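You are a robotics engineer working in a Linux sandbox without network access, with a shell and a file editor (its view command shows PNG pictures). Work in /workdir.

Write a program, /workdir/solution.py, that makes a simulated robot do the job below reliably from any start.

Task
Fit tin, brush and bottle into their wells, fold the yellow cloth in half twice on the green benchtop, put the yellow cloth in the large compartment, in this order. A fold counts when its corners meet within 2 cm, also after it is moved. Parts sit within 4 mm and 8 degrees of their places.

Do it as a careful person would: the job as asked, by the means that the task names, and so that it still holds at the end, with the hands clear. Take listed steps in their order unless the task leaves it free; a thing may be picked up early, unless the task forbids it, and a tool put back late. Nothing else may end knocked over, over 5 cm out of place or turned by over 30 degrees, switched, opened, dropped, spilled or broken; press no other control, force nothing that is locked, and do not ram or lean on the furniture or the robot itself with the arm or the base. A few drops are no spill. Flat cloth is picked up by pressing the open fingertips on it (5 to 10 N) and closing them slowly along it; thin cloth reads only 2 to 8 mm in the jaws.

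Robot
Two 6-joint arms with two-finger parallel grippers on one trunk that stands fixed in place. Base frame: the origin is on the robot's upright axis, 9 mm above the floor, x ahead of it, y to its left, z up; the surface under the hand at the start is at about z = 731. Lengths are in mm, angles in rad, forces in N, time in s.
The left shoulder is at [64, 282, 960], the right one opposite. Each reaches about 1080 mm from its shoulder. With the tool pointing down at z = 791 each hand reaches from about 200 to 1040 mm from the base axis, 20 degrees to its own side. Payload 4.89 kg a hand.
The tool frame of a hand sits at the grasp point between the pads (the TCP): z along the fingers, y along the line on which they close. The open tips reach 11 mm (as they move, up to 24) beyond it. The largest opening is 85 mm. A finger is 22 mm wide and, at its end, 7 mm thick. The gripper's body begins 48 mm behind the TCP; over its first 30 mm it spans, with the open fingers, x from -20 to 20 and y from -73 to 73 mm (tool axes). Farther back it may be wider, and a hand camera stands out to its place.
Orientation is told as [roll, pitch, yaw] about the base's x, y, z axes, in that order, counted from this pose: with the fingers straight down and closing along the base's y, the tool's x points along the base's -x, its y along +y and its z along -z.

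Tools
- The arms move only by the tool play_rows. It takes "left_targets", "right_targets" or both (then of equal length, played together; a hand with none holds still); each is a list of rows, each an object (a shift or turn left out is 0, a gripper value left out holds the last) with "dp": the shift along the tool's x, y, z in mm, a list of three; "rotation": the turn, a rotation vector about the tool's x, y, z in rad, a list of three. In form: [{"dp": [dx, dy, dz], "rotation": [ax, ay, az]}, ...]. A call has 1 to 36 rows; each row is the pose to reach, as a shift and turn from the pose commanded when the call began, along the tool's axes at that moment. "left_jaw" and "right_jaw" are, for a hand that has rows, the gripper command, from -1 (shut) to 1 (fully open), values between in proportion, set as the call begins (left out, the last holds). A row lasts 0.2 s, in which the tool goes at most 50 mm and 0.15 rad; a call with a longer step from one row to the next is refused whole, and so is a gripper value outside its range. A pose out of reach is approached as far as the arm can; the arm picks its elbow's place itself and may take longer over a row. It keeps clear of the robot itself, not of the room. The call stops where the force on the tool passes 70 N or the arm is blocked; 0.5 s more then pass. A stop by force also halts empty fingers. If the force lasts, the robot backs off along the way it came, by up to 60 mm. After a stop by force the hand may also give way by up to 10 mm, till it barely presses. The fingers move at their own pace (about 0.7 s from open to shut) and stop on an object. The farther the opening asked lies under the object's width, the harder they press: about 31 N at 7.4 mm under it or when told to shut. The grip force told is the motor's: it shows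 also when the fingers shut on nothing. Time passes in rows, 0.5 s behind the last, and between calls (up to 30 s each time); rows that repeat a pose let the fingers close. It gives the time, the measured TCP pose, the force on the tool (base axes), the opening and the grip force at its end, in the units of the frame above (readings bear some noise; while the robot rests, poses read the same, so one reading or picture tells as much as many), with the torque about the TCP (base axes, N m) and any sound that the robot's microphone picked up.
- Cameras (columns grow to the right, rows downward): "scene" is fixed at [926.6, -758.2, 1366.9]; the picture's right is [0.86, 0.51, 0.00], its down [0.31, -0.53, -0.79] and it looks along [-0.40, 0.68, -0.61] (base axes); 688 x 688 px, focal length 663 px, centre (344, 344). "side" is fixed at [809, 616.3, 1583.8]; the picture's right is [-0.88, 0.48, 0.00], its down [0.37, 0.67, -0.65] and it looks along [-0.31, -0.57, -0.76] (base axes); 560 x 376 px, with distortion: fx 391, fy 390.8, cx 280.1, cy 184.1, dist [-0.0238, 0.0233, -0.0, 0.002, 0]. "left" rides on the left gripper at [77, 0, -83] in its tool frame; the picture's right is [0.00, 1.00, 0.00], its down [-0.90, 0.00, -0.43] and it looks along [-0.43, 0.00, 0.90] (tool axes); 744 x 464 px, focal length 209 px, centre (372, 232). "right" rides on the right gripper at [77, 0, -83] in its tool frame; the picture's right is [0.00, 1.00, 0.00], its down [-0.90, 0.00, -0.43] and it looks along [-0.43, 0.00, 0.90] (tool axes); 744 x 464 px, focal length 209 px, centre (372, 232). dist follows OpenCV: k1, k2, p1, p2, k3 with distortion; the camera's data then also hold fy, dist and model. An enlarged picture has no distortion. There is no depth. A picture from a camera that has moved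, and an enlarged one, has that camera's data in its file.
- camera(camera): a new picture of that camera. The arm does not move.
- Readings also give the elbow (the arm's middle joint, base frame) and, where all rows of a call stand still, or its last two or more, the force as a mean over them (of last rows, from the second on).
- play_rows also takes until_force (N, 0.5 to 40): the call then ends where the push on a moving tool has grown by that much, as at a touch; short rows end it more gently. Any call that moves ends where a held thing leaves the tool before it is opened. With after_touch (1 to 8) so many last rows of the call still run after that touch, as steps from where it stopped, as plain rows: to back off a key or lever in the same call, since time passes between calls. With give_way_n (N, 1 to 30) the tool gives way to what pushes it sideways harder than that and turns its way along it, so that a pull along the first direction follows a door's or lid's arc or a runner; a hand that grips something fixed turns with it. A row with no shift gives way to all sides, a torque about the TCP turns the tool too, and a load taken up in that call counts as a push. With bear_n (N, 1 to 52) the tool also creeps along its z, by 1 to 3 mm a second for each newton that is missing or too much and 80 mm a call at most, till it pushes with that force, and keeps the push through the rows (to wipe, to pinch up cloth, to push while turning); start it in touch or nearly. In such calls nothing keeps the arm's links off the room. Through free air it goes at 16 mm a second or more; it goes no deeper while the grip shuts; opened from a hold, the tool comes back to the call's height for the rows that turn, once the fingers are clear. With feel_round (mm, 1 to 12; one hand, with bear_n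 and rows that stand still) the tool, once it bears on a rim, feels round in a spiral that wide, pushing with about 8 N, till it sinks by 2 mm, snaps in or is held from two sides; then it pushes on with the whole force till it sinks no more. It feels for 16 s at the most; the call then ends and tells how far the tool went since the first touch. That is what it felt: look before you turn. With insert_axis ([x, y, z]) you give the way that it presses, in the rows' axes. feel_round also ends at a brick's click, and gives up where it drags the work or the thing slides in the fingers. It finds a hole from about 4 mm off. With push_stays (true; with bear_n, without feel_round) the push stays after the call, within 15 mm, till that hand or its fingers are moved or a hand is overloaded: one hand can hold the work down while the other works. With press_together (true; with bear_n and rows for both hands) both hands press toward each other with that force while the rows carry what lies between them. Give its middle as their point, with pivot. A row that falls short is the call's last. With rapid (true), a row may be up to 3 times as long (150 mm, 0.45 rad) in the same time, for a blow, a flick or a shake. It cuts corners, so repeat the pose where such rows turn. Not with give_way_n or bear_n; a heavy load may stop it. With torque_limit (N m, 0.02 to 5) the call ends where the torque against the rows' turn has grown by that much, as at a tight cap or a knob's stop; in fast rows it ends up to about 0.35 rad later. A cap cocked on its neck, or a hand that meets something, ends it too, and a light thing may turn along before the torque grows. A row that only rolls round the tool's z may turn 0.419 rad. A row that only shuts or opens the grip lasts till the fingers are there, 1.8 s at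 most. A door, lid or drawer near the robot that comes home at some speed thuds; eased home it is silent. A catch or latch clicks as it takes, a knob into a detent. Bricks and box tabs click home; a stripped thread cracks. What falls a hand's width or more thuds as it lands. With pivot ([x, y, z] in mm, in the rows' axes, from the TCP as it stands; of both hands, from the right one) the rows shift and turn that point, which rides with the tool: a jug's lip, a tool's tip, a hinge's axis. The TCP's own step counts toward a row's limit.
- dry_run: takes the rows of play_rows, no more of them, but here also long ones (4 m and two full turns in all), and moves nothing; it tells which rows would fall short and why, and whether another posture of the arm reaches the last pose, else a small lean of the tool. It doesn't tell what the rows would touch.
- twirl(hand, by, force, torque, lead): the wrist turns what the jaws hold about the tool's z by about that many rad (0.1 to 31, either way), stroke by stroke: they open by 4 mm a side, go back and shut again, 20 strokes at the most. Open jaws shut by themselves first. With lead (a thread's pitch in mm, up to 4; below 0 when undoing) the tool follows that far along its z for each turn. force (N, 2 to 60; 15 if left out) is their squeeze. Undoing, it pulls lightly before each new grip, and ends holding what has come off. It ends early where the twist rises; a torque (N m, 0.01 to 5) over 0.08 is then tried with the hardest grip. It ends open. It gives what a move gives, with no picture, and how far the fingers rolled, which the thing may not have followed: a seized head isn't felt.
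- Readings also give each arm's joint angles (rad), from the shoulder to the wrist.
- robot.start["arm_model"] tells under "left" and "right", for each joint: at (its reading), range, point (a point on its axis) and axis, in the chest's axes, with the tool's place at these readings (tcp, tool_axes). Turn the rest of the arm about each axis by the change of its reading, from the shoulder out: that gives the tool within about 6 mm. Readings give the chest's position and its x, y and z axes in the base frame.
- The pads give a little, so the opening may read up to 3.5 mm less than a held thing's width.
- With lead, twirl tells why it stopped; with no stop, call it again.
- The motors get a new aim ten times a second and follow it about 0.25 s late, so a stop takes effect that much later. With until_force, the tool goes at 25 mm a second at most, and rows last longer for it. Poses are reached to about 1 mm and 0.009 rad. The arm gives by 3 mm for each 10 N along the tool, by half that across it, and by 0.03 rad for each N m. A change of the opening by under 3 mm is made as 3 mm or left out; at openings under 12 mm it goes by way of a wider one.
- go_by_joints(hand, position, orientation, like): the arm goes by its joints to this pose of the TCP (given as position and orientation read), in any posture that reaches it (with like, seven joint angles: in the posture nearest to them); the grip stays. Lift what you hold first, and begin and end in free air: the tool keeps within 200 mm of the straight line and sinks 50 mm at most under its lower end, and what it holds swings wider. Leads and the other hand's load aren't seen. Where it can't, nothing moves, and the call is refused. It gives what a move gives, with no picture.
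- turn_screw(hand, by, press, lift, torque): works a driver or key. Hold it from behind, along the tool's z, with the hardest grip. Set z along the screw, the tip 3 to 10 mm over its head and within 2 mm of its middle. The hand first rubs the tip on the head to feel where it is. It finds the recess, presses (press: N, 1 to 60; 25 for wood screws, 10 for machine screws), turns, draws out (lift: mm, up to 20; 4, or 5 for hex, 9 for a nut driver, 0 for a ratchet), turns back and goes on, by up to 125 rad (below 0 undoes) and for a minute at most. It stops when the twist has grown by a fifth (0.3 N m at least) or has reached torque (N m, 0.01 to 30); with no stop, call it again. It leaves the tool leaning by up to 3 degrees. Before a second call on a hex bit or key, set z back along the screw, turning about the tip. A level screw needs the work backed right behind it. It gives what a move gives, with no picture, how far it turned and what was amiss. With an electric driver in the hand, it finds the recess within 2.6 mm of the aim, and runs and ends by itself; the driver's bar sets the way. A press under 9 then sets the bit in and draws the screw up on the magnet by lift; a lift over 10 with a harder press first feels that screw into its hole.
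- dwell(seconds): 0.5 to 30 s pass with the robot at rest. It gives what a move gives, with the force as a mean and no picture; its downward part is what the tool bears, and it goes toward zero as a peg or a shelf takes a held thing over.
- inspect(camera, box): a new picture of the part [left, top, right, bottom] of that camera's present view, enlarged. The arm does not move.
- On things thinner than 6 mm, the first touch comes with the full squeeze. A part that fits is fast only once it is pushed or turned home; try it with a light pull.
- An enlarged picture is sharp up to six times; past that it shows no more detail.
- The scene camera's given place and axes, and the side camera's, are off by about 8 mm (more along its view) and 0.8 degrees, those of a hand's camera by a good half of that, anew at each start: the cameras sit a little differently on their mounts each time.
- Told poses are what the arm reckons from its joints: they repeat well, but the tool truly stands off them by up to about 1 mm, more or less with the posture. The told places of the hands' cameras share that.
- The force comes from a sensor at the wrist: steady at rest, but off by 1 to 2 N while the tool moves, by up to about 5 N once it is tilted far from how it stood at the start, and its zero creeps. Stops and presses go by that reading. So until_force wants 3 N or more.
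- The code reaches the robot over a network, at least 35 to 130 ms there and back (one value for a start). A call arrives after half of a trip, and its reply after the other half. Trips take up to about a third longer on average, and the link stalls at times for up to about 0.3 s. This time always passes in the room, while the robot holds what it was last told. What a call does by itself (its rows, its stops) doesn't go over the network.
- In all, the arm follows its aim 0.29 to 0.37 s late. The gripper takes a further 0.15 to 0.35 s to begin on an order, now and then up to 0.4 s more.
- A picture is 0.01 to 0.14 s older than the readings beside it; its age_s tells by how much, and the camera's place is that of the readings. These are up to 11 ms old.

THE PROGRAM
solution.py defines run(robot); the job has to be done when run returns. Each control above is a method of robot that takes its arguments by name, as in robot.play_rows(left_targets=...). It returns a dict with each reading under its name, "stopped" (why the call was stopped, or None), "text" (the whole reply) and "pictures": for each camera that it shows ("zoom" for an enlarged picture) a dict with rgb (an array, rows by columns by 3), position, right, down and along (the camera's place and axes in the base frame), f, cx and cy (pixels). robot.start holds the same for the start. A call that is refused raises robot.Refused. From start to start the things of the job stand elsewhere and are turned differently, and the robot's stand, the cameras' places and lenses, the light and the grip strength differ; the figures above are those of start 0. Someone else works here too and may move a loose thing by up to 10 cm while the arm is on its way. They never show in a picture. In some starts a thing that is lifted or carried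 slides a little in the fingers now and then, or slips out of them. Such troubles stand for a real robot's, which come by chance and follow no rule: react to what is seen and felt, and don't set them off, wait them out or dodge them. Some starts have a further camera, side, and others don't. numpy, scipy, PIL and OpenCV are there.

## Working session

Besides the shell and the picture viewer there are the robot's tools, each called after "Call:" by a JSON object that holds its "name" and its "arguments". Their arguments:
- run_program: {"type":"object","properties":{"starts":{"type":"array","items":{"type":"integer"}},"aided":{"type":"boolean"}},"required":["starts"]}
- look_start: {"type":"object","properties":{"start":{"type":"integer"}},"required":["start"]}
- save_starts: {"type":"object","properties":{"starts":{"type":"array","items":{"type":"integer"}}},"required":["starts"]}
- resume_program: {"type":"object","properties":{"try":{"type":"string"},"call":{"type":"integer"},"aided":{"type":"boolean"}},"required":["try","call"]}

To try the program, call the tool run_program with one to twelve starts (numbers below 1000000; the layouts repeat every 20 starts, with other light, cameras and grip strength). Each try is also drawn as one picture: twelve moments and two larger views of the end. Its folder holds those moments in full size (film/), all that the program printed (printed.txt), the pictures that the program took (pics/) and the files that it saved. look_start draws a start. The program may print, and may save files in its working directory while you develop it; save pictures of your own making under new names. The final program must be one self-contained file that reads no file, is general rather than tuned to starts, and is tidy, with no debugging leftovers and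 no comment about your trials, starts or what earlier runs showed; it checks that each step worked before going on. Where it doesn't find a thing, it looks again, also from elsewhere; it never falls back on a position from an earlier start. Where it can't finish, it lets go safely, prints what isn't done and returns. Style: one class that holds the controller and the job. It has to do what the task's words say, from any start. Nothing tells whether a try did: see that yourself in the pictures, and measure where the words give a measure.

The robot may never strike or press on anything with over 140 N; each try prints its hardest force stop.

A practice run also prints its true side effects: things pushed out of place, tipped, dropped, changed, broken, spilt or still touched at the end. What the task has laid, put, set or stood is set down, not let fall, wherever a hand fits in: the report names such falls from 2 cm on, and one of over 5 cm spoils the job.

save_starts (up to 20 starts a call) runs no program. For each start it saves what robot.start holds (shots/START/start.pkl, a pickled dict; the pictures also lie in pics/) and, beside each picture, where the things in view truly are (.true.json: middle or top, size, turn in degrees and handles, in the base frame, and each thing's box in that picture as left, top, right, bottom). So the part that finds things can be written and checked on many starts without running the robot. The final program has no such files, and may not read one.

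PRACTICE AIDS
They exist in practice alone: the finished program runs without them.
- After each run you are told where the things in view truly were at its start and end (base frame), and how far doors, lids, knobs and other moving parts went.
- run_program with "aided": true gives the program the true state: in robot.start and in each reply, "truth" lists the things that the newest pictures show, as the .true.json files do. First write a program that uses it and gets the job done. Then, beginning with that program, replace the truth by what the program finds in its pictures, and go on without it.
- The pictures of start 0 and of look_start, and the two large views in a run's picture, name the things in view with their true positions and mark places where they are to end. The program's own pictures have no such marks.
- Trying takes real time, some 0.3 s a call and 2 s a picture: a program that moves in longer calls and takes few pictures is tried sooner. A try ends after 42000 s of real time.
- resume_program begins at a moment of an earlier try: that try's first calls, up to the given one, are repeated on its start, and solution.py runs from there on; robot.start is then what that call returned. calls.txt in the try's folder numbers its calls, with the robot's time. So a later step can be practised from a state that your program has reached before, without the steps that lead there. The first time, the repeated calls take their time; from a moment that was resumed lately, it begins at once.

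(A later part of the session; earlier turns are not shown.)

View /workdir/view/m.jpg

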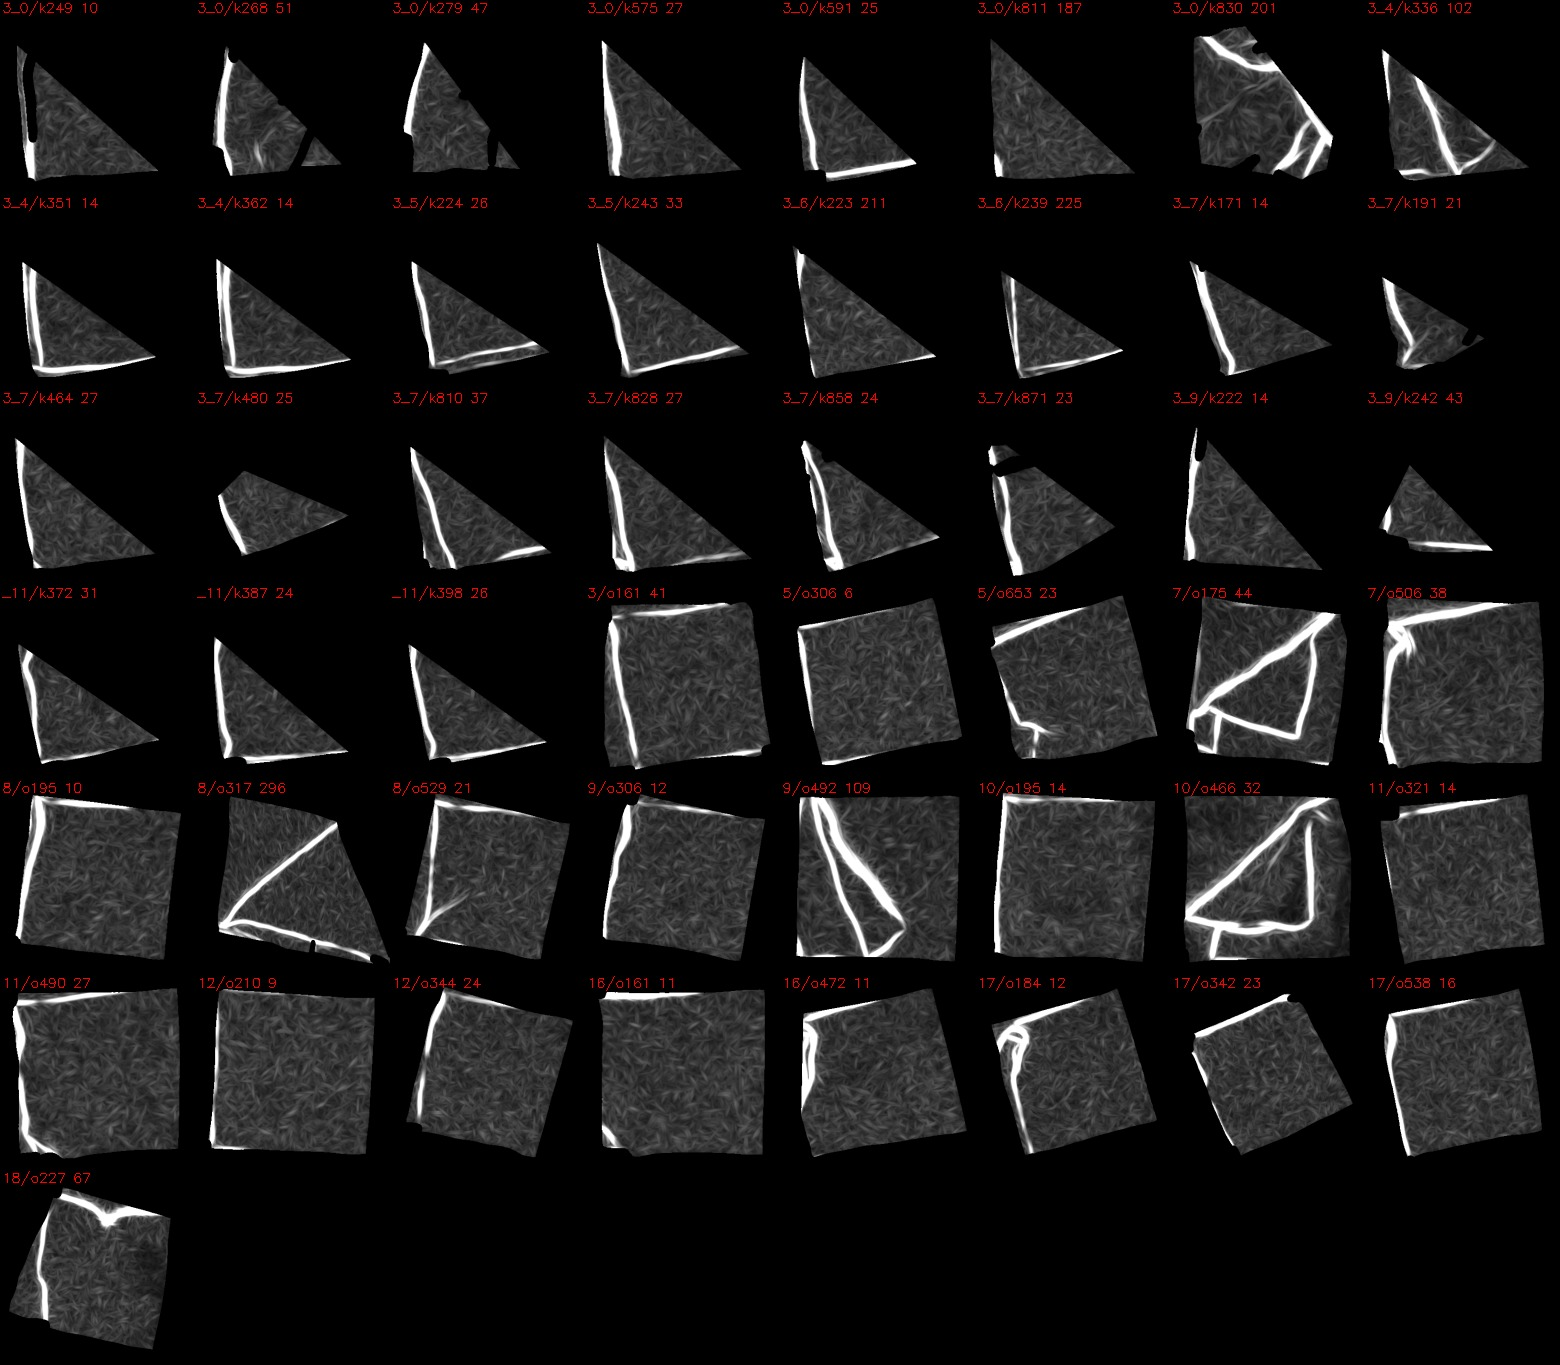

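```bash
cd /workdir && wc -l src/*.py exp/*.py dev.py && cat build.sh mk.sh && cat src/00_head.py src/10_motion.py
```

```text
   151 src/00_head.py
   143 src/10_motion.py
   140 src/20_camera.py
   136 src/30_survey.py
   233 src/40_parts.py
   282 src/50_spread.py
   116 src/60_fold.py
    10 src/90_job.py
   421 exp/_.py
     4 exp/b1.py
    15 exp/b2.py
   120 exp/base.py
    24 exp/c1.py
    21 exp/c2.py
    13 exp/c3.py
     6 exp/c4.py
     8 exp/c5.py
    11 exp/c6.py
   168 exp/cl.py
    25 exp/e1.py
    18 exp/e2.py
    22 exp/e3.py
    16 exp/f2.py
    14 exp/f3.py
    44 exp/i1.py
    31 exp/k1.py
    68 exp/m0.py
     7 exp/m1.py
    25 exp/m2.py
    13 exp/m3.py
     7 exp/m4.py
    72 exp/n0.py
    18 exp/n1.py
    18 exp/n2.py
     5 exp/n3.py
    22 exp/p1.py
    21 exp/p2.py
    60 exp/q0.py
    15 exp/q1.py
    18 exp/r1.py
    31 exp/s1.py
    37 exp/s2.py
    81 dev.py
  2710 total
#!/bin/bash
# usage: build.sh [experiment.py [mark.pk ...]]
cd /workdir; cat src/*.py > core.py
if [ -z "$1" ]; then cp core.py solution.py; exit; fi
cat core.py dev.py > solution.py
if [ -n "$2" ]; then python3 -c "
import sys,zlib,base64
print('BLOB =', repr(base64.b64encode(zlib.compress(open(sys.argv[1],'rb').read())).decode()))" $2 >> solution.py; fi
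cat $1 >> solution.py; python3 -m py_compile solution.py
#!/bin/bash
# usage: mk.sh X [mark.pk]
cd /workdir; (cat exp/cl.py exp/s2.py; echo; cat exp/m0.py exp/n0.py exp/q0.py; cat exp/$1.py) > exp/_.py; ./build.sh exp/_.py $2
"""Packs a boot-care box: tin, brush and bottle go into their wells, then the yellow cloth is
spread, folded in half twice and laid into the large compartment.

Lengths are in mm, angles in rad. A hand's pose is [x, y, z, yaw, lean_x, lean_y]: the fingers
point down, leaning toward the horizontal vector `lean` by its length. A place on the bench is
[x, y, angle].
"""
import cv2
import numpy as np
from scipy import ndimage
from scipy.optimize import least_squares
from scipy.spatial.transform import Rotation

HANDS = ("left", "right")
SIDE = {"left": 1.0, "right": -1.0}
OTHER = {"left": "right", "right": "left"}
OPEN = 85.0

# The box, measured from the middle of its insert: first toward the insert's outer long side,
# then along the insert toward the tin's well.
INSERT_HALF = (40.0, 103.0)
BOX_HEIGHT = 28.0
BOX_MIDDLE, BOX_HALF = (-103.0, 0.0), (146.0, 106.0)
COMPARTMENT_MIDDLE = (-143.0, 0.0)
WELL_DEPTH = 10.0

# half: half length and half width of the outline seen from above, which lies at `outline_z`;
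# width: across the jaws; tips: height of the fingertips over the part's foot while it is held.
PARTS = {
    "tin": dict(half=(28.0, 28.0), outline_z=24.0, height=25.0, width=56.0, tips=12.5,
                well=68.0, well_half=(29.0, 29.0)),
    "brush": dict(half=(40.0, 17.0), outline_z=25.0, height=28.0, width=34.0, tips=13.0,
                  well=-12.0, well_half=(18.0, 41.0)),
    "bottle": dict(half=(10.0, 10.0), outline_z=65.0, height=66.0, width=30.0, tips=18.0,
                   well=-81.0, well_half=(16.0, 16.0)),
}
HEAP_HEIGHT = 85.0
CLOTH_SIDE = 305.0
LAYING_LEAN = 0.7
PINCH_GAP, PINCH_DEPTH = 44.0, 32.0

# The cloth's corners are counted near right, far right, far left, near left. For each of the two
# carried corners: its target, how far along its hem it is pinched, and how the pinch is tilted.
FOLDS = (dict(carried=[2, 1], targets=[3, 0], insets=(14.0, 14.0), tilts=(0.03, 0.03), low=11.0),
         dict(carried=[1, 0], targets=[2, 3], insets=(25.0, 15.0), tilts=(0.03, 0.045), low=16.0))

# The fingertips' way around the crease, ahead and up, in lengths of the flap.
FOLDING_ARC = ((-0.94, 0.2), (-0.4, 0.74), (0.0, 1.0), (0.45, 0.89), (0.8, 0.57), (0.95, 0.3), (1.0, 0.0))

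# The closed corner's way around the compartment's middle: ahead, aside, height and turn. The cloth
# trails along the near wall and is then swung square.
STOWING_WAY = ((-45, 230, 55, -1.5), (-48, 120, 62, -1.5), (-45, -68, 62, -1.4), (10, -72, 50, -1.0),
               (56, -62, 30, -0.75), (70, -70, 14, -0.75))


def vec(*values):
    return np.array(values, float)


def norm(v):
    return np.linalg.norm(v, axis=-1)


def unit(v):
    return np.asarray(v, float) / np.maximum(norm(v), 1e-9)[..., None]


def heading(angle):
    return vec(np.cos(angle), np.sin(angle))


def bearing(v):
    return np.arctan2(v[1], v[0])


def wrap(angle, period=2 * np.pi):
    return (angle + period / 2) % period - period / 2


def turned(points, angle):
    return np.asarray(points, float) @ np.array([heading(angle), heading(angle + np.pi / 2)])


def placed(points, place):
    return turned(points, place[2]) + place[:2]


def rectangle(half):
    return np.array([(-1, -1), (1, -1), (1, 1), (-1, 1)]) * np.asarray(half, float)


def pose(xy, z, yaw=0.0, lean=(0.0, 0.0)):
    return vec(xy[0], xy[1], z, yaw, lean[0], lean[1])


def at_height(q, z):
    return pose(q, z, q[3], q[4:])


def drawn_back(q, distance):
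    """The pose moved against the direction in which its fingers point."""
    return q - np.append(distance * tool_axes(q)[:, 2], np.zeros(3))


def tool_axes(q):
    turn = Rotation.from_rotvec([q[5], -q[4], 0]) * Rotation.from_rotvec([0, 0, q[3]])
    return turn.as_matrix() @ np.diag([-1.0, 1.0, -1.0])


def tip_length(opening):
    """How far the fingertips reach beyond the grasp point at this opening."""
    return np.interp(opening, [0, 20, 40, 60, 85], [23.8, 24.1, 22.3, 18.8, 10.8])


def contour(points):
    return np.ascontiguousarray(points, np.float32)


def resampled(polygon, step):
    """Evenly spaced points along a closed polygon, counter-clockwise."""
    if cv2.contourArea(contour(polygon), oriented=True) < 0:
        polygon = polygon[::-1]
    ring = np.vstack([polygon, polygon[:1]])
    along = np.append(0, np.cumsum(norm(np.diff(ring, axis=0))))
    marks = np.arange(0, along[-1] - step / 2, step)
    return np.column_stack([np.interp(marks, along, coordinate) for coordinate in ring.T])


def depth_inside(polygon, point):
    """Distance of a point from a polygon's rim, negative outside."""
    return cv2.pointPolygonTest(contour(polygon), (float(point[0]), float(point[1])), True)


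class BootCareJob:
    """The controller and the job. A step that cannot be finished raises RuntimeError."""

    def __init__(self, robot):
        self.robot = robot
        self.reading = robot.start
        self.asked = dict.fromkeys(HANDS, OPEN)
        self.mount = {hand: np.zeros(6) for hand in HANDS}
        self.bench_z = 740.0
        self.bench = None
        self.box = None
        self.places = {}
        self.seated = []
        self.heap = None
        self.stage = None
        self.let_go_at = [vec(0, 0)]
        self.done = []

    # ------------------------------------------------------------------ arms

    def where(self, hand):
        """The measured pose; its yaw is counted along the wrist's own range of turn."""
        turn = Rotation.from_euler("xyz", self.reading[hand + "_orientation"]).as_matrix()
        lean = unit(-turn[:2, 2]) * np.arccos(np.clip(turn[2, 2], -1, 1))
        ahead = Rotation.from_rotvec([-lean[1], lean[0], 0]).apply(turn[:, 0])
        joints = self.reading[hand + "_joint angles"]
        rough = SIDE[hand] * (joints[6] - joints[0])
        position = self.reading[hand + "_position"]
        return pose(position, position[2], rough + wrap(bearing(ahead) - rough), lean)

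    def opening(self, hand):
        return self.reading[hand + "_width"]

    def arm_base(self, hand):
        return vec(*self.robot.start["arm_model"][hand]["point"][0][:2])

    def arm_bearing(self, hand, xy):
        """The direction in which the arm stretches when its wrist stands over xy."""
        away = xy[:2] - self.arm_base(hand)
        return bearing(away) + SIDE[hand] * np.arcsin(134 / max(norm(away), 135))

    def spare_reach(self, hand, q):
        """How much farther the arm could stretch or fold at this pose."""
        along = tool_axes(q)[:, 2]
        wrist = q[:3] - 242 * along
        angle = self.arm_bearing(hand, wrist)
        wrist = wrist - 100 * unit(np.cross([*heading(angle + np.pi / 2), 0], -along))
        out = (wrist[:2] - self.arm_base(hand)) @ heading(angle)
        stretch = np.hypot(out, wrist[2] - 960)
        return min(805 - stretch, stretch - 220, out - 80)

    def easy_yaw(self, hand, xy, yaw, period=np.pi):
        """Of the yaws that equal `yaw` up to `period`, the one that twists the wrist least."""
        straight = self.arm_bearing(hand, xy)
        return straight + wrap(yaw - straight, period)

    def rows_for(self, hand, path):
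        start, rows, turn = self.where(hand), [], np.zeros(3)
        axes = tool_axes(start)
        for q in path:
            short = Rotation.from_matrix(axes.T @ tool_axes(q)).as_rotvec()
            turn = min(short, short - 2 * np.pi * unit(short), key=lambda way: norm(way - turn))
            rows.append(dict(dp=(axes.T @ (q[:3] - start[:3])).tolist(), rotation=turn.tolist()))
        return rows

    def play(self, paths, jaws=None, **options):
        """Plays lists of poses, one pose a row; tells whether all of them ran."""
        self.asked.update(jaws or {})
        for first in range(0, max(map(len, paths.values())), 36):
            call = {hand + "_targets": self.rows_for(hand, path[first:first + 36]) for hand, path in paths.items()}
            for hand, opening in (jaws or {}).items():
                call[hand + "_jaw"] = float(np.clip(2 * opening / OPEN - 1, -1, 1))
            self.reading = self.robot.play_rows(**call, **options)
            if self.reading["stopped"]:
                return False
        return True

    def paths_through(self, goals, step, turn_step=0.13):
        """For each hand the poses, at most `step` apart, that lead through its goals in step with the other."""
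        ways = np.array([np.vstack([self.where(hand), goal]) for hand, goal in goals.items()]).swapaxes(0, 1)
        rows = []
        for start, end in zip(ways, ways[1:]):
            change = end - start
            turn = abs(change[:, 3]) + norm(change[:, 4:])
            count = int(np.ceil(max(norm(change[:, :3]).max() / step, turn.max() / turn_step, 1)))
            rows += [start + change * (i + 1) / count for i in range(count)]
        return {hand: [row[i] for row in rows] for i, hand in enumerate(goals)}

    def move(self, goals, step=40.0, jaws=None, rest=0, **options):
        paths = self.paths_through(goals, step)
        return self.play({hand: path + path[-1:] * rest for hand, path in paths.items()}, jaws, **options)

    def can_move(self, goals):
        """Whether the arms get through these poses without meeting a limit or each other."""
        paths = self.paths_through(goals, 120, 0.4)
        reply = self.robot.dry_run(**{hand + "_targets": self.rows_for(hand, path[:36]) for hand, path in paths.items()})
        return "fall short" not in reply["text"]

    def fingertips(self, hand):
        return drawn_back(self.where(hand), -tip_length(0))[:3] - [0, 0, self.bench_z]

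    def tip_pose(self, xy, height, yaw, lean=(0.0, 0.0)):
        """The pose at which the shut fingertips are at xy, `height` over the bench."""
        return drawn_back(pose(xy, self.bench_z + height, yaw, lean), tip_length(0))

    def reaching(self, hand, xy, height, yaw, lean=(0.0, 0.0), across=None):
        """A tip pose that leans as far as the arm needs to get there, if given only along `across`."""
        outward = unit(xy - self.arm_base(hand))
        if across is not None:
            outward = across * np.sign(across @ outward)
        straight = self.arm_bearing(hand, xy)
        yaw = straight + np.clip(yaw - straight, -2.8, 2.8)
        for more in np.arange(0, 1.0 if across is None else 0.35, 0.02):
            q = self.tip_pose(xy, height, yaw, lean + more * outward)
            if self.spare_reach(hand, q) > 15:
                break
        return q

    def settle(self, hand, goal):
        """Goes to a pose and corrects what is left of the error."""
        for _ in range(4):
            self.move({hand: goal}, step=20, rest=1)
            error = self.where(hand) - goal
            if norm(error[:2]) < 0.25 and abs(error[3:]).max() < 0.005:
                break

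    def grip(self, jaws, rows=5, **options):
        return self.play({hand: [self.where(hand)] * rows for hand in jaws}, jaws, **options)

    def touch_down(self, hand, lowest, force=4.0, step=4.0):
        """Lowers the hand until it touches something; tells whether it did."""
        return not self.move({hand: at_height(self.where(hand), lowest)}, step, until_force=force)

    def rise(self, hand, height, step=40.0):
        here = self.where(hand)
        if here[2] < self.bench_z + height - 3:
            return self.move({hand: at_height(here, self.bench_z + height)}, step)
        return True

    def rest_pose(self, hand):
        outward = SIDE[hand] * 0.7
        xy = self.arm_base(hand) + 450 * heading(outward)
        return pose(xy, self.bench_z + 280, self.arm_bearing(hand, xy))

    def way_to(self, hand, goal):
        """Poses that lead an empty hand to a goal over everything that stands on the bench."""
        here, safe = self.where(hand), self.bench_z + 130
        if norm(goal[:2] - here[:2]) < 12:
            return [here, here, goal]
        return [at_height(here, max(here[2], safe)), at_height(goal, max(goal[2], safe)), goal]

    def withdraw(self, hand):
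        if norm((self.where(hand) - self.rest_pose(hand))[:3]) > 30:
            self.move({hand: self.way_to(hand, self.rest_pose(hand))}, step=48)

    def travel(self, hand, goal, opening=None, rest=0):
        """Takes an empty hand to a pose, once the other arm has withdrawn to its side."""
        self.withdraw(OTHER[hand])
        jaws = None if opening is None else {hand: opening}
        return self.move({hand: self.way_to(hand, goal)}, step=48, jaws=jaws, rest=rest)
```

```bash
cd /workdir && cat src/20_camera.py src/30_survey.py
```

```text
    # --------------------------------------------------------------- cameras

    @staticmethod
    def remounted(view, mount):
        """The view with its camera shifted and turned by `mount`, in the camera's own axes."""
        return dict(view, position=view["position"] + view["axes"] @ mount[:3],
                    axes=view["axes"] @ Rotation.from_rotvec(mount[3:]).as_matrix())

    def calibrated(self, view):
        return self.remounted(dict(view, **view["told"]), self.mount[view["hand"]])

    @staticmethod
    def project(view, xy, z):
        points = np.concatenate([xy, np.broadcast_to(z, xy.shape[:-1])[..., None]], -1)
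        seen = (points - view["position"]) @ view["axes"]
        return view["centre"] + view["f"] * seen[..., :2] / np.maximum(seen[..., 2:], 1.0)

    @staticmethod
    def on_plane(view, pixels, z):
        rays = (pixels - view["centre"]) / view["f"] @ view["axes"][:, :2].T + view["axes"][:, 2]
        drop = np.asarray(z - view["position"][2])[..., None]
        return view["position"][:2] + rays[..., :2] * drop / rays[..., 2:]

    @staticmethod
    def balanced(rgb):
        """The picture scaled so that the bench, its greenest large area, reads (1, 1, 1)."""
        image = cv2.GaussianBlur(np.float32(rgb), (0, 0), 0.7) + 6
        colours = cv2.resize(image, None, fx=0.2, fy=0.2, interpolation=cv2.INTER_AREA).reshape(-1, 3)
        colours = colours[colours[:, 1] > 0.45 * np.percentile(colours[:, 1], 85)]
        tint = np.log(colours[:, ::2] / colours[:, 1:2])
        bench = tint[:, 0] <= np.percentile(tint[:, 0], 15)
        for _ in range(3):
            distance = norm(tint - np.median(tint[bench], axis=0))
            bench = distance <= max(0.05, np.percentile(distance, 2))
        return image / np.median(colours[bench], axis=0)

    def look(self, hand, area=None, z=None):
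        """A picture from a hand's camera, enlarged to the points `area` at height z if given."""
        if area is None:
            picture = self.robot.camera(camera=hand)["pictures"][hand]
        else:
            whole, here = self.robot.start["pictures"][hand], self.where(hand)
            size = vec(*whole["rgb"].shape[1::-1])
            axes = tool_axes(here)
            camera = dict(position=here[:3] + axes @ vec(77, 0, -83), f=whole["f"], centre=size / 2,
                          axes=axes @ np.array([[0, -0.902, -0.432], [1, 0, 0], [0, -0.432, 0.902]]))
            pixels = self.project(self.remounted(camera, self.mount[hand]), area, z)
            low = np.clip(pixels.min(axis=0) - 3, 0, size - 40)
            high = np.clip(pixels.max(axis=0) + 3, low + 40, size)
            picture = self.robot.inspect(camera=hand, box=[int(v) for v in (*low, *high)])["pictures"]["zoom"]
        told = dict(position=vec(*picture["position"]),
                    axes=np.array([picture["right"], picture["down"], picture["along"]], float).T)
        return self.calibrated(dict(hand=hand, told=told, f=picture["f"], image=self.balanced(picture["rgb"]),
                                    centre=vec(picture["cx"], picture["cy"]) - 0.5))

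    def vantage(self, hand, xy, height, yaw=None, spare=25.0):
        """A pose whose camera looks at xy from `height` over the bench, or from as near as it gets."""
        yaw = self.arm_bearing(hand, xy) if yaw is None else yaw
        ahead, homeward = heading(yaw), unit(self.arm_base(hand) + vec(450, 0) - xy)
        for shortfall in np.arange(0, 900, 10):
            eye = xy + shortfall * homeward
            q = pose(eye, self.bench_z + height, yaw, ahead * 0.9 * np.arctan2((xy - eye) @ ahead, height))
            q[:3] -= tool_axes(q) @ vec(77, 0, -83)
            if self.spare_reach(hand, q) > spare:
                break
        return q

    def plan_view(self, view, middle, half, z, cell):
        """The picture laid onto a level plane: its colours, and the point that each cell stands for."""
        xs, ys = (np.arange(m - h, m + h + cell / 2, cell) for m, h in zip(middle, np.broadcast_to(half, 2)))
        points = np.dstack(np.meshgrid(xs, ys, indexing="ij"))
        pixels = np.float32(self.project(view, points, z))
        blur = 0.4 * cell * view["f"] / norm(view["position"] - [*middle, z])
        image = cv2.GaussianBlur(view["image"], (0, 0), blur) if blur > 0.6 else view["image"]
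        colours = cv2.remap(image, pixels[..., 0], pixels[..., 1], cv2.INTER_LINEAR, borderValue=(0.01,) * 3)
        return colours, points

    @staticmethod
    def tints(colours):
        """Masks for the bench's green and for the colours of the things on it."""
        red, green, blue = np.moveaxis(np.log(colours), -1, 0)
        a, b = red - green, blue - green
        hue = np.degrees(np.arctan2(b - 0.12, a - 0.16))
        lit = colours.max(axis=-1) > 0.25
        warm = lit & (a - b > 0.2) & (a > 0.1)
        return dict(bench=(abs(a) < 0.075) & (abs(b) < 0.12) & (green > -0.9), warm=warm,
                    red=warm & (hue > -36) & (a > 0.33), blue=lit & (b - a > 0.33),
                    dark=colours.max(axis=-1) < 0.62, yellowness=-b)

    @staticmethod
    def blobs(mask, points, least):
        """The outlines of a mask's patches of at least `least` square mm, largest first."""
        contours = cv2.findContours(np.uint8(mask), cv2.RETR_EXTERNAL, cv2.CHAIN_APPROX_NONE)[0]
        outlines = [np.float32(points[c[:, 0, 1], c[:, 0, 0]]) for c in contours]
        return sorted((o for o in outlines if cv2.contourArea(o) >= least), key=cv2.contourArea, reverse=True)

    @staticmethod
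    def outline(half, middle=(0.0, 0.0), inward=False):
        """Points and normals [x, y, nx, ny] along a circle, or a rectangle if the halves differ."""
        if half[0] == half[1]:
            normals = np.array([heading(a) for a in np.linspace(0, 2 * np.pi, 40, endpoint=False)])
            points = normals * half[0]
        else:
            corners = rectangle(half)
            sides = np.roll(corners, -1, axis=0) - corners
            shares = np.linspace(0.2, 0.8, 14) if min(half) < 30 else np.linspace(0.05, 0.95, 24)
            points = (corners[:, None] + sides[:, None] * shares[:, None]).reshape(-1, 2)
            normals = np.repeat(unit(turned(sides, -np.pi / 2)), len(shares), axis=0)
        return np.hstack([points + middle, -normals if inward else normals])

    def find_edges(self, view, image, outline, place, z, span):
        """The pixels where `image` falls most steeply along the normals of a placed outline."""
        points, normals = placed(outline[:, :2], place), turned(outline[:, 2:], place[2])
        steps = np.linspace(-span, span, 61)
        pixels = self.project(view, points[:, None] + steps[:, None] * normals[:, None], np.reshape(z, (-1, 1)))
        profile = ndimage.map_coordinates(image, [pixels[..., 1], pixels[..., 0]], order=1, mode="nearest")
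        fall = -ndimage.gaussian_filter1d(profile, 2.0, axis=1, order=1, mode="nearest")
        near_peak = abs(np.arange(len(steps)) - fall.argmax(axis=1)[:, None]) <= 9
        weight = np.maximum(fall - 0.6 * fall.max(axis=1, keepdims=True), 0) * near_peak + 1e-9
        offsets = weight @ steps / weight.sum(axis=1)
        return self.project(view, points + offsets[:, None] * normals, z)

    def edge_errors(self, view, edges, outline, place, z):
        gaps = self.on_plane(view, edges, z) - placed(outline[:, :2], place)
        return (gaps * turned(outline[:, 2:], place[2])).sum(axis=1)

    def fit_outline(self, view, image, outline, place, z, spans):
        """Fits a level outline to a picture's edges. Gives its place, the height that its size
        speaks for, the edges, and the share of them that lie on it."""
        guess = vec(*place, z)
        for span in spans:
            edges = self.find_edges(view, image, outline, guess[:3], guess[3], span)
            start = guess

            def errors(x):
                return np.append(self.edge_errors(view, edges, outline, x[:3], x[3]), 0.01 * (x - start))

            guess = least_squares(errors, start, loss="cauchy", f_scale=span / 6, x_scale=[1, 1, 0.02, 3]).x
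        return guess[:3], guess[3], edges, np.mean(abs(errors(guess)[:-4]) < 0.6)

    # ---------------------------------------------------- bench and box

    def survey(self):
        """Finds the bench, its height and the box, and calibrates both hand cameras on the box."""
        lookouts = {hand: pose((500, SIDE[hand] * 260), self.bench_z + 330, 0.0, (0.15, 0)) for hand in HANDS}
        self.move(lookouts, jaws={hand: OPEN for hand in HANDS}, rest=1)
        views = [self.look(hand) for hand in HANDS]
        self.map_bench(views)
        self.feel_bench(views)
        self.map_bench(views)
        self.box = self.search("the box", self.spot_box, views, "right")
        self.travel("right", self.vantage("right", self.box[:2], 330), OPEN, rest=1)
        self.box = self.search("the box", self.spot_box, [self.look("right")], "right")
        for hand in ("right", "left"):
            if not any(self.calibrate(hand) for _ in range(3)):
                raise RuntimeError(f"the {hand} camera could not be calibrated")
        views = [self.calibrated(view) for view in views]
        self.map_bench(views)
        for view in views[::-1]:
            self.note_things(view)

    def bare_bench(self, views):
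        plans = [self.plan_view(view, (750, 0), (550, 1000), self.bench_z, 4.0) for view in views]
        bare = np.any([self.tints(colours)["bench"] for colours, _ in plans], axis=0)
        return ndimage.binary_opening(bare, iterations=2), plans[0][1]

    def map_bench(self, views):
        patches = self.blobs(*self.bare_bench(views), least=150000)
        if not patches:
            raise RuntimeError("the green benchtop was not found")
        self.bench = cv2.convexHull(patches[0])[:, 0]

    def feel_bench(self, views):
        """Finds the bench's height by touching it in its widest bare area."""
        bare, points = self.bare_bench(views)
        room = ndimage.distance_transform_edt(bare) * (norm(points - self.arm_base("right")) < 820)
        spot = points[np.unravel_index(room.argmax(), room.shape)]
        self.travel("right", pose(spot, self.bench_z + 100, self.arm_bearing("right", spot)), opening=0)
        if not self.touch_down("right", self.bench_z - 20, step=5):
            raise RuntimeError("the benchtop was not felt")
        self.bench_z = self.where("right")[2] - tip_length(self.opening("right"))
        self.rise("right", 130)

    def search(self, name, spot, views=(), first="left"):
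        """What `spot` finds in the given views or, failing that, in new ones from all over the bench."""
        for view in views:
            found = spot(view)
            if found is not None:
                return found
        for x, y, yaw in ((560, 200, 0), (760, 200, 0), (560, 480, 0), (420, 150, 0), (700, 0, 1.2), (700, 400, -1.2)):
            for hand in (first, OTHER[first]):
                self.travel(hand, self.vantage(hand, vec(x, SIDE[hand] * y), 400, yaw), OPEN, rest=1)
                found = spot(self.look(hand))
                if found is not None:
                    return found
        raise RuntimeError(f"{name} was not found")

    def spot_box(self, view):
        """The rough place of the insert: a pale warm rectangle with the dark compartment beside it."""
        z = self.bench_z + BOX_HEIGHT
        colours, points = self.plan_view(view, (700, 0), (450, 900), z, 2.0)
        tints = self.tints(colours)
        for patch in self.blobs(tints["warm"] & ~tints["dark"], points, least=7000):
            corners = cv2.boxPoints(cv2.minAreaRect(patch))
            short, long = sorted((corners[1] - corners[0], corners[2] - corners[1]), key=norm)
            if not (62 < norm(short) < 105 and 175 < norm(long) < 240):
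                continue
            for angle in (bearing(short), bearing(-short)):
                place = vec(*corners.mean(axis=0), angle)
                floor = self.plan_view(view, placed((-120, 0), place), 40, z, 4.0)[0]
                if self.tints(floor)["dark"].mean() > 0.6 and not self.tints(floor)["bench"].mean() > 0.2:
                    return place
        return None

    def insert_outline(self):
        wells = [self.outline(part["well_half"], (0, part["well"]), inward=True)
                 for name, part in PARTS.items() if name not in self.seated]
        return np.vstack([self.outline(INSERT_HALF)] + wells)

    def look_at_insert(self, hand):
        area = placed(rectangle(np.add(INSERT_HALF, 25)), self.box)
        return self.look(hand, area, self.bench_z + BOX_HEIGHT)

    def fit_insert(self, view, rough):
        image = view["image"][..., 0]
        place, z, _, _ = self.fit_outline(view, image, self.outline(INSERT_HALF), rough,
                                          self.bench_z + BOX_HEIGHT, (14, 6))
        return self.fit_outline(view, image, self.insert_outline(), place, z, (3, 2))

    def calibrate(self, hand):
        """Finds how the camera sits on the hand from views of the insert with the wrist turned."""
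        views = []
        for twist, height in ((-1.5, 250), (0.0, 330), (1.5, 250), (0.0, 190)):
            yaw = self.arm_bearing(hand, self.box) + twist
            near = hand == "right"
            self.travel(hand, self.vantage(hand, self.box[:2], height + (0 if near else 90), yaw,
                                           spare=25 if near else 70), OPEN, rest=2)
            views.append(self.look_at_insert(hand))
        z, outline = self.bench_z + BOX_HEIGHT, self.insert_outline()
        start = guess = np.append(np.zeros(6), self.box)
        box_trust = vec(0.01, 0.01, 1.0) if hand == "right" else vec(3.0, 3.0, 300.0)
        trust = np.concatenate([[0.6] * 3, [300.0] * 3, box_trust])
        for _ in range(2):
            edges = [self.fit_insert(self.calibrated(view), guess[6:])[2] for view in views]

            def errors(x):
                return np.concatenate([self.edge_errors(self.remounted(dict(view, **view["told"]), x[:6]),
                                                        found, outline, x[6:], z)
                                       for view, found in zip(views, edges)])

            def weighed(x):
                misses = errors(x)
                return np.append(misses / np.sqrt(np.hypot(1, misses / 0.4)), trust * (x - start) * 0.3)

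            guess = least_squares(weighed, guess, x_scale=[1, 1, 1, 0.005, 0.005, 0.005, 1, 1, 0.01]).x
            self.mount[hand] = guess[:6]
        if np.median(abs(errors(guess)).reshape(len(views), -1), axis=1).max() > 0.8:
            self.mount[hand] = np.zeros(6)
            self.box = self.search("the box", self.spot_box, [self.look(hand)], "right")
            return False
        if hand == "right":
            self.box = guess[6:]
        return True

    def measure_box(self, yaw=None):
        """Measures the box afresh from above its insert, and gives that view."""
        for _ in range(4):
            self.travel("right", self.vantage("right", self.box[:2], 215, yaw), rest=2)
            view = self.look_at_insert("right")
            place, z, _, share = self.fit_insert(view, self.box)
            if share > 0.55 and abs(z - self.bench_z - BOX_HEIGHT) < 4:
                self.box = place
                return view
            self.box = self.search("the box", self.spot_box, [self.look("right")], "right")
        raise RuntimeError("the box could not be measured")
```

```bash
cd /workdir && cat src/40_parts.py src/90_job.py
```

```text
    # ----------------------------------------------------------------- parts

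    def box_outline(self, margin=0.0):
        return placed(rectangle(np.add(BOX_HALF, margin)) + BOX_MIDDLE, self.box)

    def well(self, name):
        return vec(*placed((0, PARTS[name]["well"]), self.box), self.box[2] + np.pi / 2)

    @staticmethod
    def region(polygon, points):
        """The mask of a plan view's cells that lie within a polygon."""
        cells = (polygon - points[0, 0]) / (points[1, 1] - points[0, 0])
        return cv2.fillPoly(np.zeros(points.shape[:2], np.uint8), [np.int32(np.round(cells[:, ::-1]))], 1) > 0

    def cloth_mask(self, colours, points, share=0.72):
        """The cells that are about as yellow as the yellowest large patch on the bench."""
        tints = self.tints(colours)
        cell = points[1, 0, 0] - points[0, 0, 0]
        warm = tints["warm"] & ~tints["red"] & self.region(self.bench, points)
        levels = np.sort(tints["yellowness"][warm & ~tints["dark"]])[::-1]
        count = int(5000 / cell ** 2)
        return warm & (tints["yellowness"] > max(share * levels[count], 0.42 * share)) if len(levels) > count else warm & False

    def spot_part(self, name, view):
        """The rough place of a part in a view, by its colour and shape."""
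        part, cell = PARTS[name], 2.0
        colours, points = self.plan_view(view, (700, 0), (450, 900), self.bench_z + part["outline_z"], cell)
        tints = self.tints(colours)
        if name == "brush":
            mask = tints["warm"] & ~tints["red"] & ~self.cloth_mask(colours, points)
            mask &= ~self.region(placed(rectangle(np.add(INSERT_HALF, 8)), self.box), points)
        else:
            mask = tints["red" if name == "tin" else "blue"]
        allowed = self.region(self.bench, points)
        offsets = np.dstack(np.mgrid[-28:29, -28:29]) * cell
        best, found = 0.45, None
        for angle in np.arange(0, np.pi, np.pi / 18) if name == "brush" else (0.0,):
            beyond = (abs(turned(offsets, -angle)) - part["half"]).max(axis=-1) if name == "brush" \
                else norm(offsets) - part["half"][0]
            inner, ring = beyond < -1, (beyond > 3) & (beyond < 12)
            score = cv2.filter2D(np.float32(mask), -1, inner / inner.sum() - 0.9 * ring / ring.sum()) * allowed
            if score.max() > best:
                best, found = score.max(), vec(*points[np.unravel_index(score.argmax(), score.shape)], angle)
        return found

    def note_things(self, view):
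        """Notes where the loose parts and the crumpled cloth lie, to keep clear of them."""
        for name in PARTS:
            found = None if name in self.seated else self.spot_part(name, view)
            if found is not None:
                self.places[name] = found
        colours, points = self.plan_view(view, (700, 0), (450, 900), self.bench_z + 15, 2.0)
        patches = self.blobs(ndimage.binary_opening(self.cloth_mask(colours, points)), points, least=5000)
        if patches:
            self.heap = patches[0][::4]

    def obstacles(self, but):
        """Points [x, y, height] along the rims of everything on the bench but one part."""
        def rim(corners):
            return np.vstack([np.linspace(a, b, 30) for a, b in zip(corners, np.roll(corners, -1, axis=0))])

        rims = [(rim(self.box_outline()), BOX_HEIGHT)]
        if self.heap is not None:
            rims.append((self.heap, HEAP_HEIGHT))
        for name, part in PARTS.items():
            shape = self.outline((part["half"][0] if name == "brush" else part["width"] / 2, part["width"] / 2))[:, :2]
            if name in self.seated:
                rims.append((placed(shape, self.well(name)), BOX_HEIGHT - WELL_DEPTH + part["height"]))
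            elif name != but and name in self.places:
                rims.append((placed(shape, self.places[name]), part["height"]))
        return np.vstack([np.column_stack([points, np.full(len(points), height)]) for points, height in rims])

    def finger_room(self, name, xy, yaw, opening, foot=0.0):
        """The least gap between the hand, about to take a part, and the things around it."""
        things = self.obstacles(name)
        over_tips = things[:, 2] - foot - PARTS[name]["tips"]
        offsets = abs(turned(things[:, :2] - xy, -yaw))
        beyond = offsets - np.column_stack([np.full(len(things), 14.0),
                                            opening / 2 + np.interp(over_tips, [15, 60], [10, 34])])
        return norm(np.maximum(beyond, 0))[over_tips > -3].min(initial=60.0)

    def grasp_yaw(self, hand, name, place):
        if name == "brush":
            return self.easy_yaw(hand, place, place[2])
        straight = self.arm_bearing(hand, place)
        return straight + max(np.arange(-1.5, 1.6, 0.15), key=lambda twist: min(35, self.finger_room(
            name, place[:2], straight + twist, PARTS[name]["width"] + 16)) - 3 * abs(twist))

    def fit_part(self, name, view, rough, foot):
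        """Fits a part's outline in a view from above. Gives its place and the height of its foot."""
        part, image = PARTS[name], view["image"]
        shade = image[..., 2] - image[..., 0] if name == "bottle" else image[..., 0] - image[..., 1]
        place, z, _, share = self.fit_outline(view, shade, self.outline(part["half"]), rough,
                                              self.bench_z + foot + part["outline_z"], (8, 4, 2))
        return (place, z - self.bench_z - part["outline_z"]) if share > 0.6 else None

    def look_down_on(self, hand, name, place, yaw, foot=0.0):
        part = PARTS[name]
        self.travel(hand, self.vantage(hand, place[:2], 215 + foot, yaw, spare=5), part["width"] + 16, rest=2)
        return self.look(hand, rectangle((58, 58)) + place[:2], self.bench_z + foot + part["outline_z"])

    def hand_for(self, xy):
        return "right" if self.spare_reach("right", pose(xy, self.bench_z + 135)) > 25 else "left"

    def locate(self, name):
        """Measures a standing part from straight above. Gives the hand to take it, and its place."""
        for _ in range(6):
            if name not in self.places:
                self.places[name] = self.search("the " + name, lambda view: self.spot_part(name, view))
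            rough = self.places[name]
            hand = self.hand_for(rough)
            view = self.look_down_on(hand, name, rough, self.grasp_yaw(hand, name, rough))
            seen = self.spot_part(name, view)
            fit = None if seen is None else self.fit_part(name, view, seen, 0.0)
            if fit is not None:
                self.places[name] = fit[0]
                if norm((fit[0] - rough)[:2]) < 12:
                    return hand, fit[0]
            else:
                del self.places[name]
                self.rise(hand, 280)
                self.note_things(self.look(hand))
        raise RuntimeError(f"the {name} could not be measured")

    def holds(self, hand, name):
        return abs(self.opening(hand) - PARTS[name]["width"] + 1) < 3.5

    def let_go(self, hand, name):
        self.grip({hand: PARTS[name]["width"] + 10})
        self.move({hand: at_height(self.where(hand), self.where(hand)[2] + 60)}, step=20)

    def take(self, hand, name, place):
        """Grips a part. Gives its place as seen from the hand, or None if it was missed."""
        part = PARTS[name]
        grasp = pose(place, self.bench_z + part["tips"] + tip_length(part["width"]), self.grasp_yaw(hand, name, place))
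        over = at_height(grasp, grasp[2] + part["height"] - part["tips"] + 12)
        self.move({hand: [at_height(over, self.where(hand)[2]), over]})
        self.settle(hand, over)
        if not self.touch_down(hand, grasp[2], force=6, step=5):
            here = self.where(hand)
            self.grip({hand: 0}, rows=6)
            if self.holds(hand, name):
                along = (place[:2] - here[:2]) @ heading(here[3])
                return vec(along, 0, 0)
        self.let_go(hand, name)
        return None

    def clear_height(self, name, start, end):
        """How high a carried part's foot has to be on the way from start to end."""
        things = self.obstacles(name)
        share = np.clip((things[:, :2] - start) @ (end - start) / max(norm(end - start) ** 2, 1), 0, 1)
        distance = norm(things[:, :2] - start - share[:, None] * (end - start))
        sweep = max(PARTS[name]["half"][0] + 22, PARTS[name]["width"] / 2 + 30)
        below = np.interp(distance, [sweep, sweep + 1, 110, 111], [0, 45, 70, 500])
        return max((things[:, 2] - below).max(), 0) + 14

    def carry(self, hand, name, goal):
        """Carries a part to over `goal`, a pose at which its foot would stand on the bench."""
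        start = self.where(hand)
        routes = [[start, goal]]
        for share in (0.0, 0.3, 0.6, 0.85):
            for aside in (-160, -80, 80, 160):
                via = start + (goal - start) * share
                via[:2] += aside * turned(unit((goal - start)[:2]), np.pi / 2)
                if depth_inside(self.bench, via) > 50 and self.spare_reach(hand, via) > 30:
                    routes.append([start, via, goal])

        def lifted(route):
            stops = np.vstack([route[0]] + [np.linspace(a, b, int(norm((b - a)[:2]) / 40) + 2)[1:]
                                            for a, b in zip(route, route[1:])])
            legs = [self.clear_height(name, a[:2], b[:2]) for a, b in zip(stops, stops[1:])]
            stops[:, 2] = goal[2] + np.maximum(legs[:1] + legs, legs + legs[-1:])
            return stops

        stops = min(map(lifted, routes), key=lambda way: np.sum((way[:, 2] - goal[2] + 10) ** 2))
        return self.move({hand: stops}, step=30) and self.holds(hand, name)

    def handover_spot(self, name):
        """A bare spot that both hands reach."""
        things = self.obstacles(name)[:, :2]

        def merit(xy):
            reach = min(self.spare_reach(hand, pose(xy, self.bench_z + 135)) for hand in HANDS)
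            room = min(norm(things - xy).min(), depth_inside(self.bench, xy), -depth_inside(self.box_outline(), xy))
            return min(reach - 40, room - 60, 70) - 0.02 * norm(xy - self.places[name][:2])

        return max((vec(x, y) for x in range(360, 860, 25) for y in range(-300, 400, 25)), key=merit)

    def hand_over(self, name):
        """Sets the part in the left hand down where the right hand reaches it."""
        spot, here = self.handover_spot(name), self.where("left")
        yaw = self.easy_yaw("left", spot, self.arm_bearing("right", spot)) if name == "brush" else here[3]
        if self.carry("left", name, pose(spot, here[2], yaw)):
            self.touch_down("left", here[2] - 4)
        self.places[name] = vec(*self.where("left")[:2], self.where("left")[3])
        self.let_go("left", name)

    def insert(self, name, in_hand):
        """Brings the part in the right hand to its well and lowers it in."""
        part, well = PARTS[name], self.well(name)
        yaw = self.easy_yaw("right", well, well[2] if name == "brush" else self.box[2])
        goal = pose(well[:2] - turned(in_hand[:2], yaw), self.where("right")[2], yaw)
        rim, floor = goal[2] + BOX_HEIGHT, goal[2] + BOX_HEIGHT - WELL_DEPTH
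        if self.carry("right", name, goal):
            self.settle("right", at_height(goal, rim + 7))
            self.touch_down("right", floor - 4, step=2.5)
            if self.where("right")[2] > floor + 3:
                self.grip({"right": 0}, bear_n=8, feel_round=4)
        self.places[name] = vec(*self.where("right")[:2], self.where("right")[3])
        self.let_go("right", name)

    def sits_in_well(self, name):
        well, foot = self.well(name), BOX_HEIGHT - WELL_DEPTH
        view = self.look_down_on("right", name, well, self.where("right")[3], foot)
        fit = self.fit_part(name, view, well, foot)
        return fit is not None and norm((fit[0] - well)[:2]) < 2.5 and abs(fit[1] - foot) < 5

    def fit_into_well(self, name):
        for _ in range(8):
            self.measure_box(self.easy_yaw("right", self.box, self.box[2]))
            hand, place = self.locate(name)
            in_hand = self.take(hand, name, place)
            if in_hand is None:
                continue
            if hand == "left":
                self.hand_over(name)
                continue
            self.insert(name, in_hand)
            if self.sits_in_well(name):
                self.seated.append(name)
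                return
        raise RuntimeError(f"the {name} would not go into its well")

    # ------------------------------------------------------------------- job

    def run(self):
        self.survey()
        for name in PARTS:
            self.fit_into_well(name)


def run(robot):
    BootCareJob(robot).run()
```

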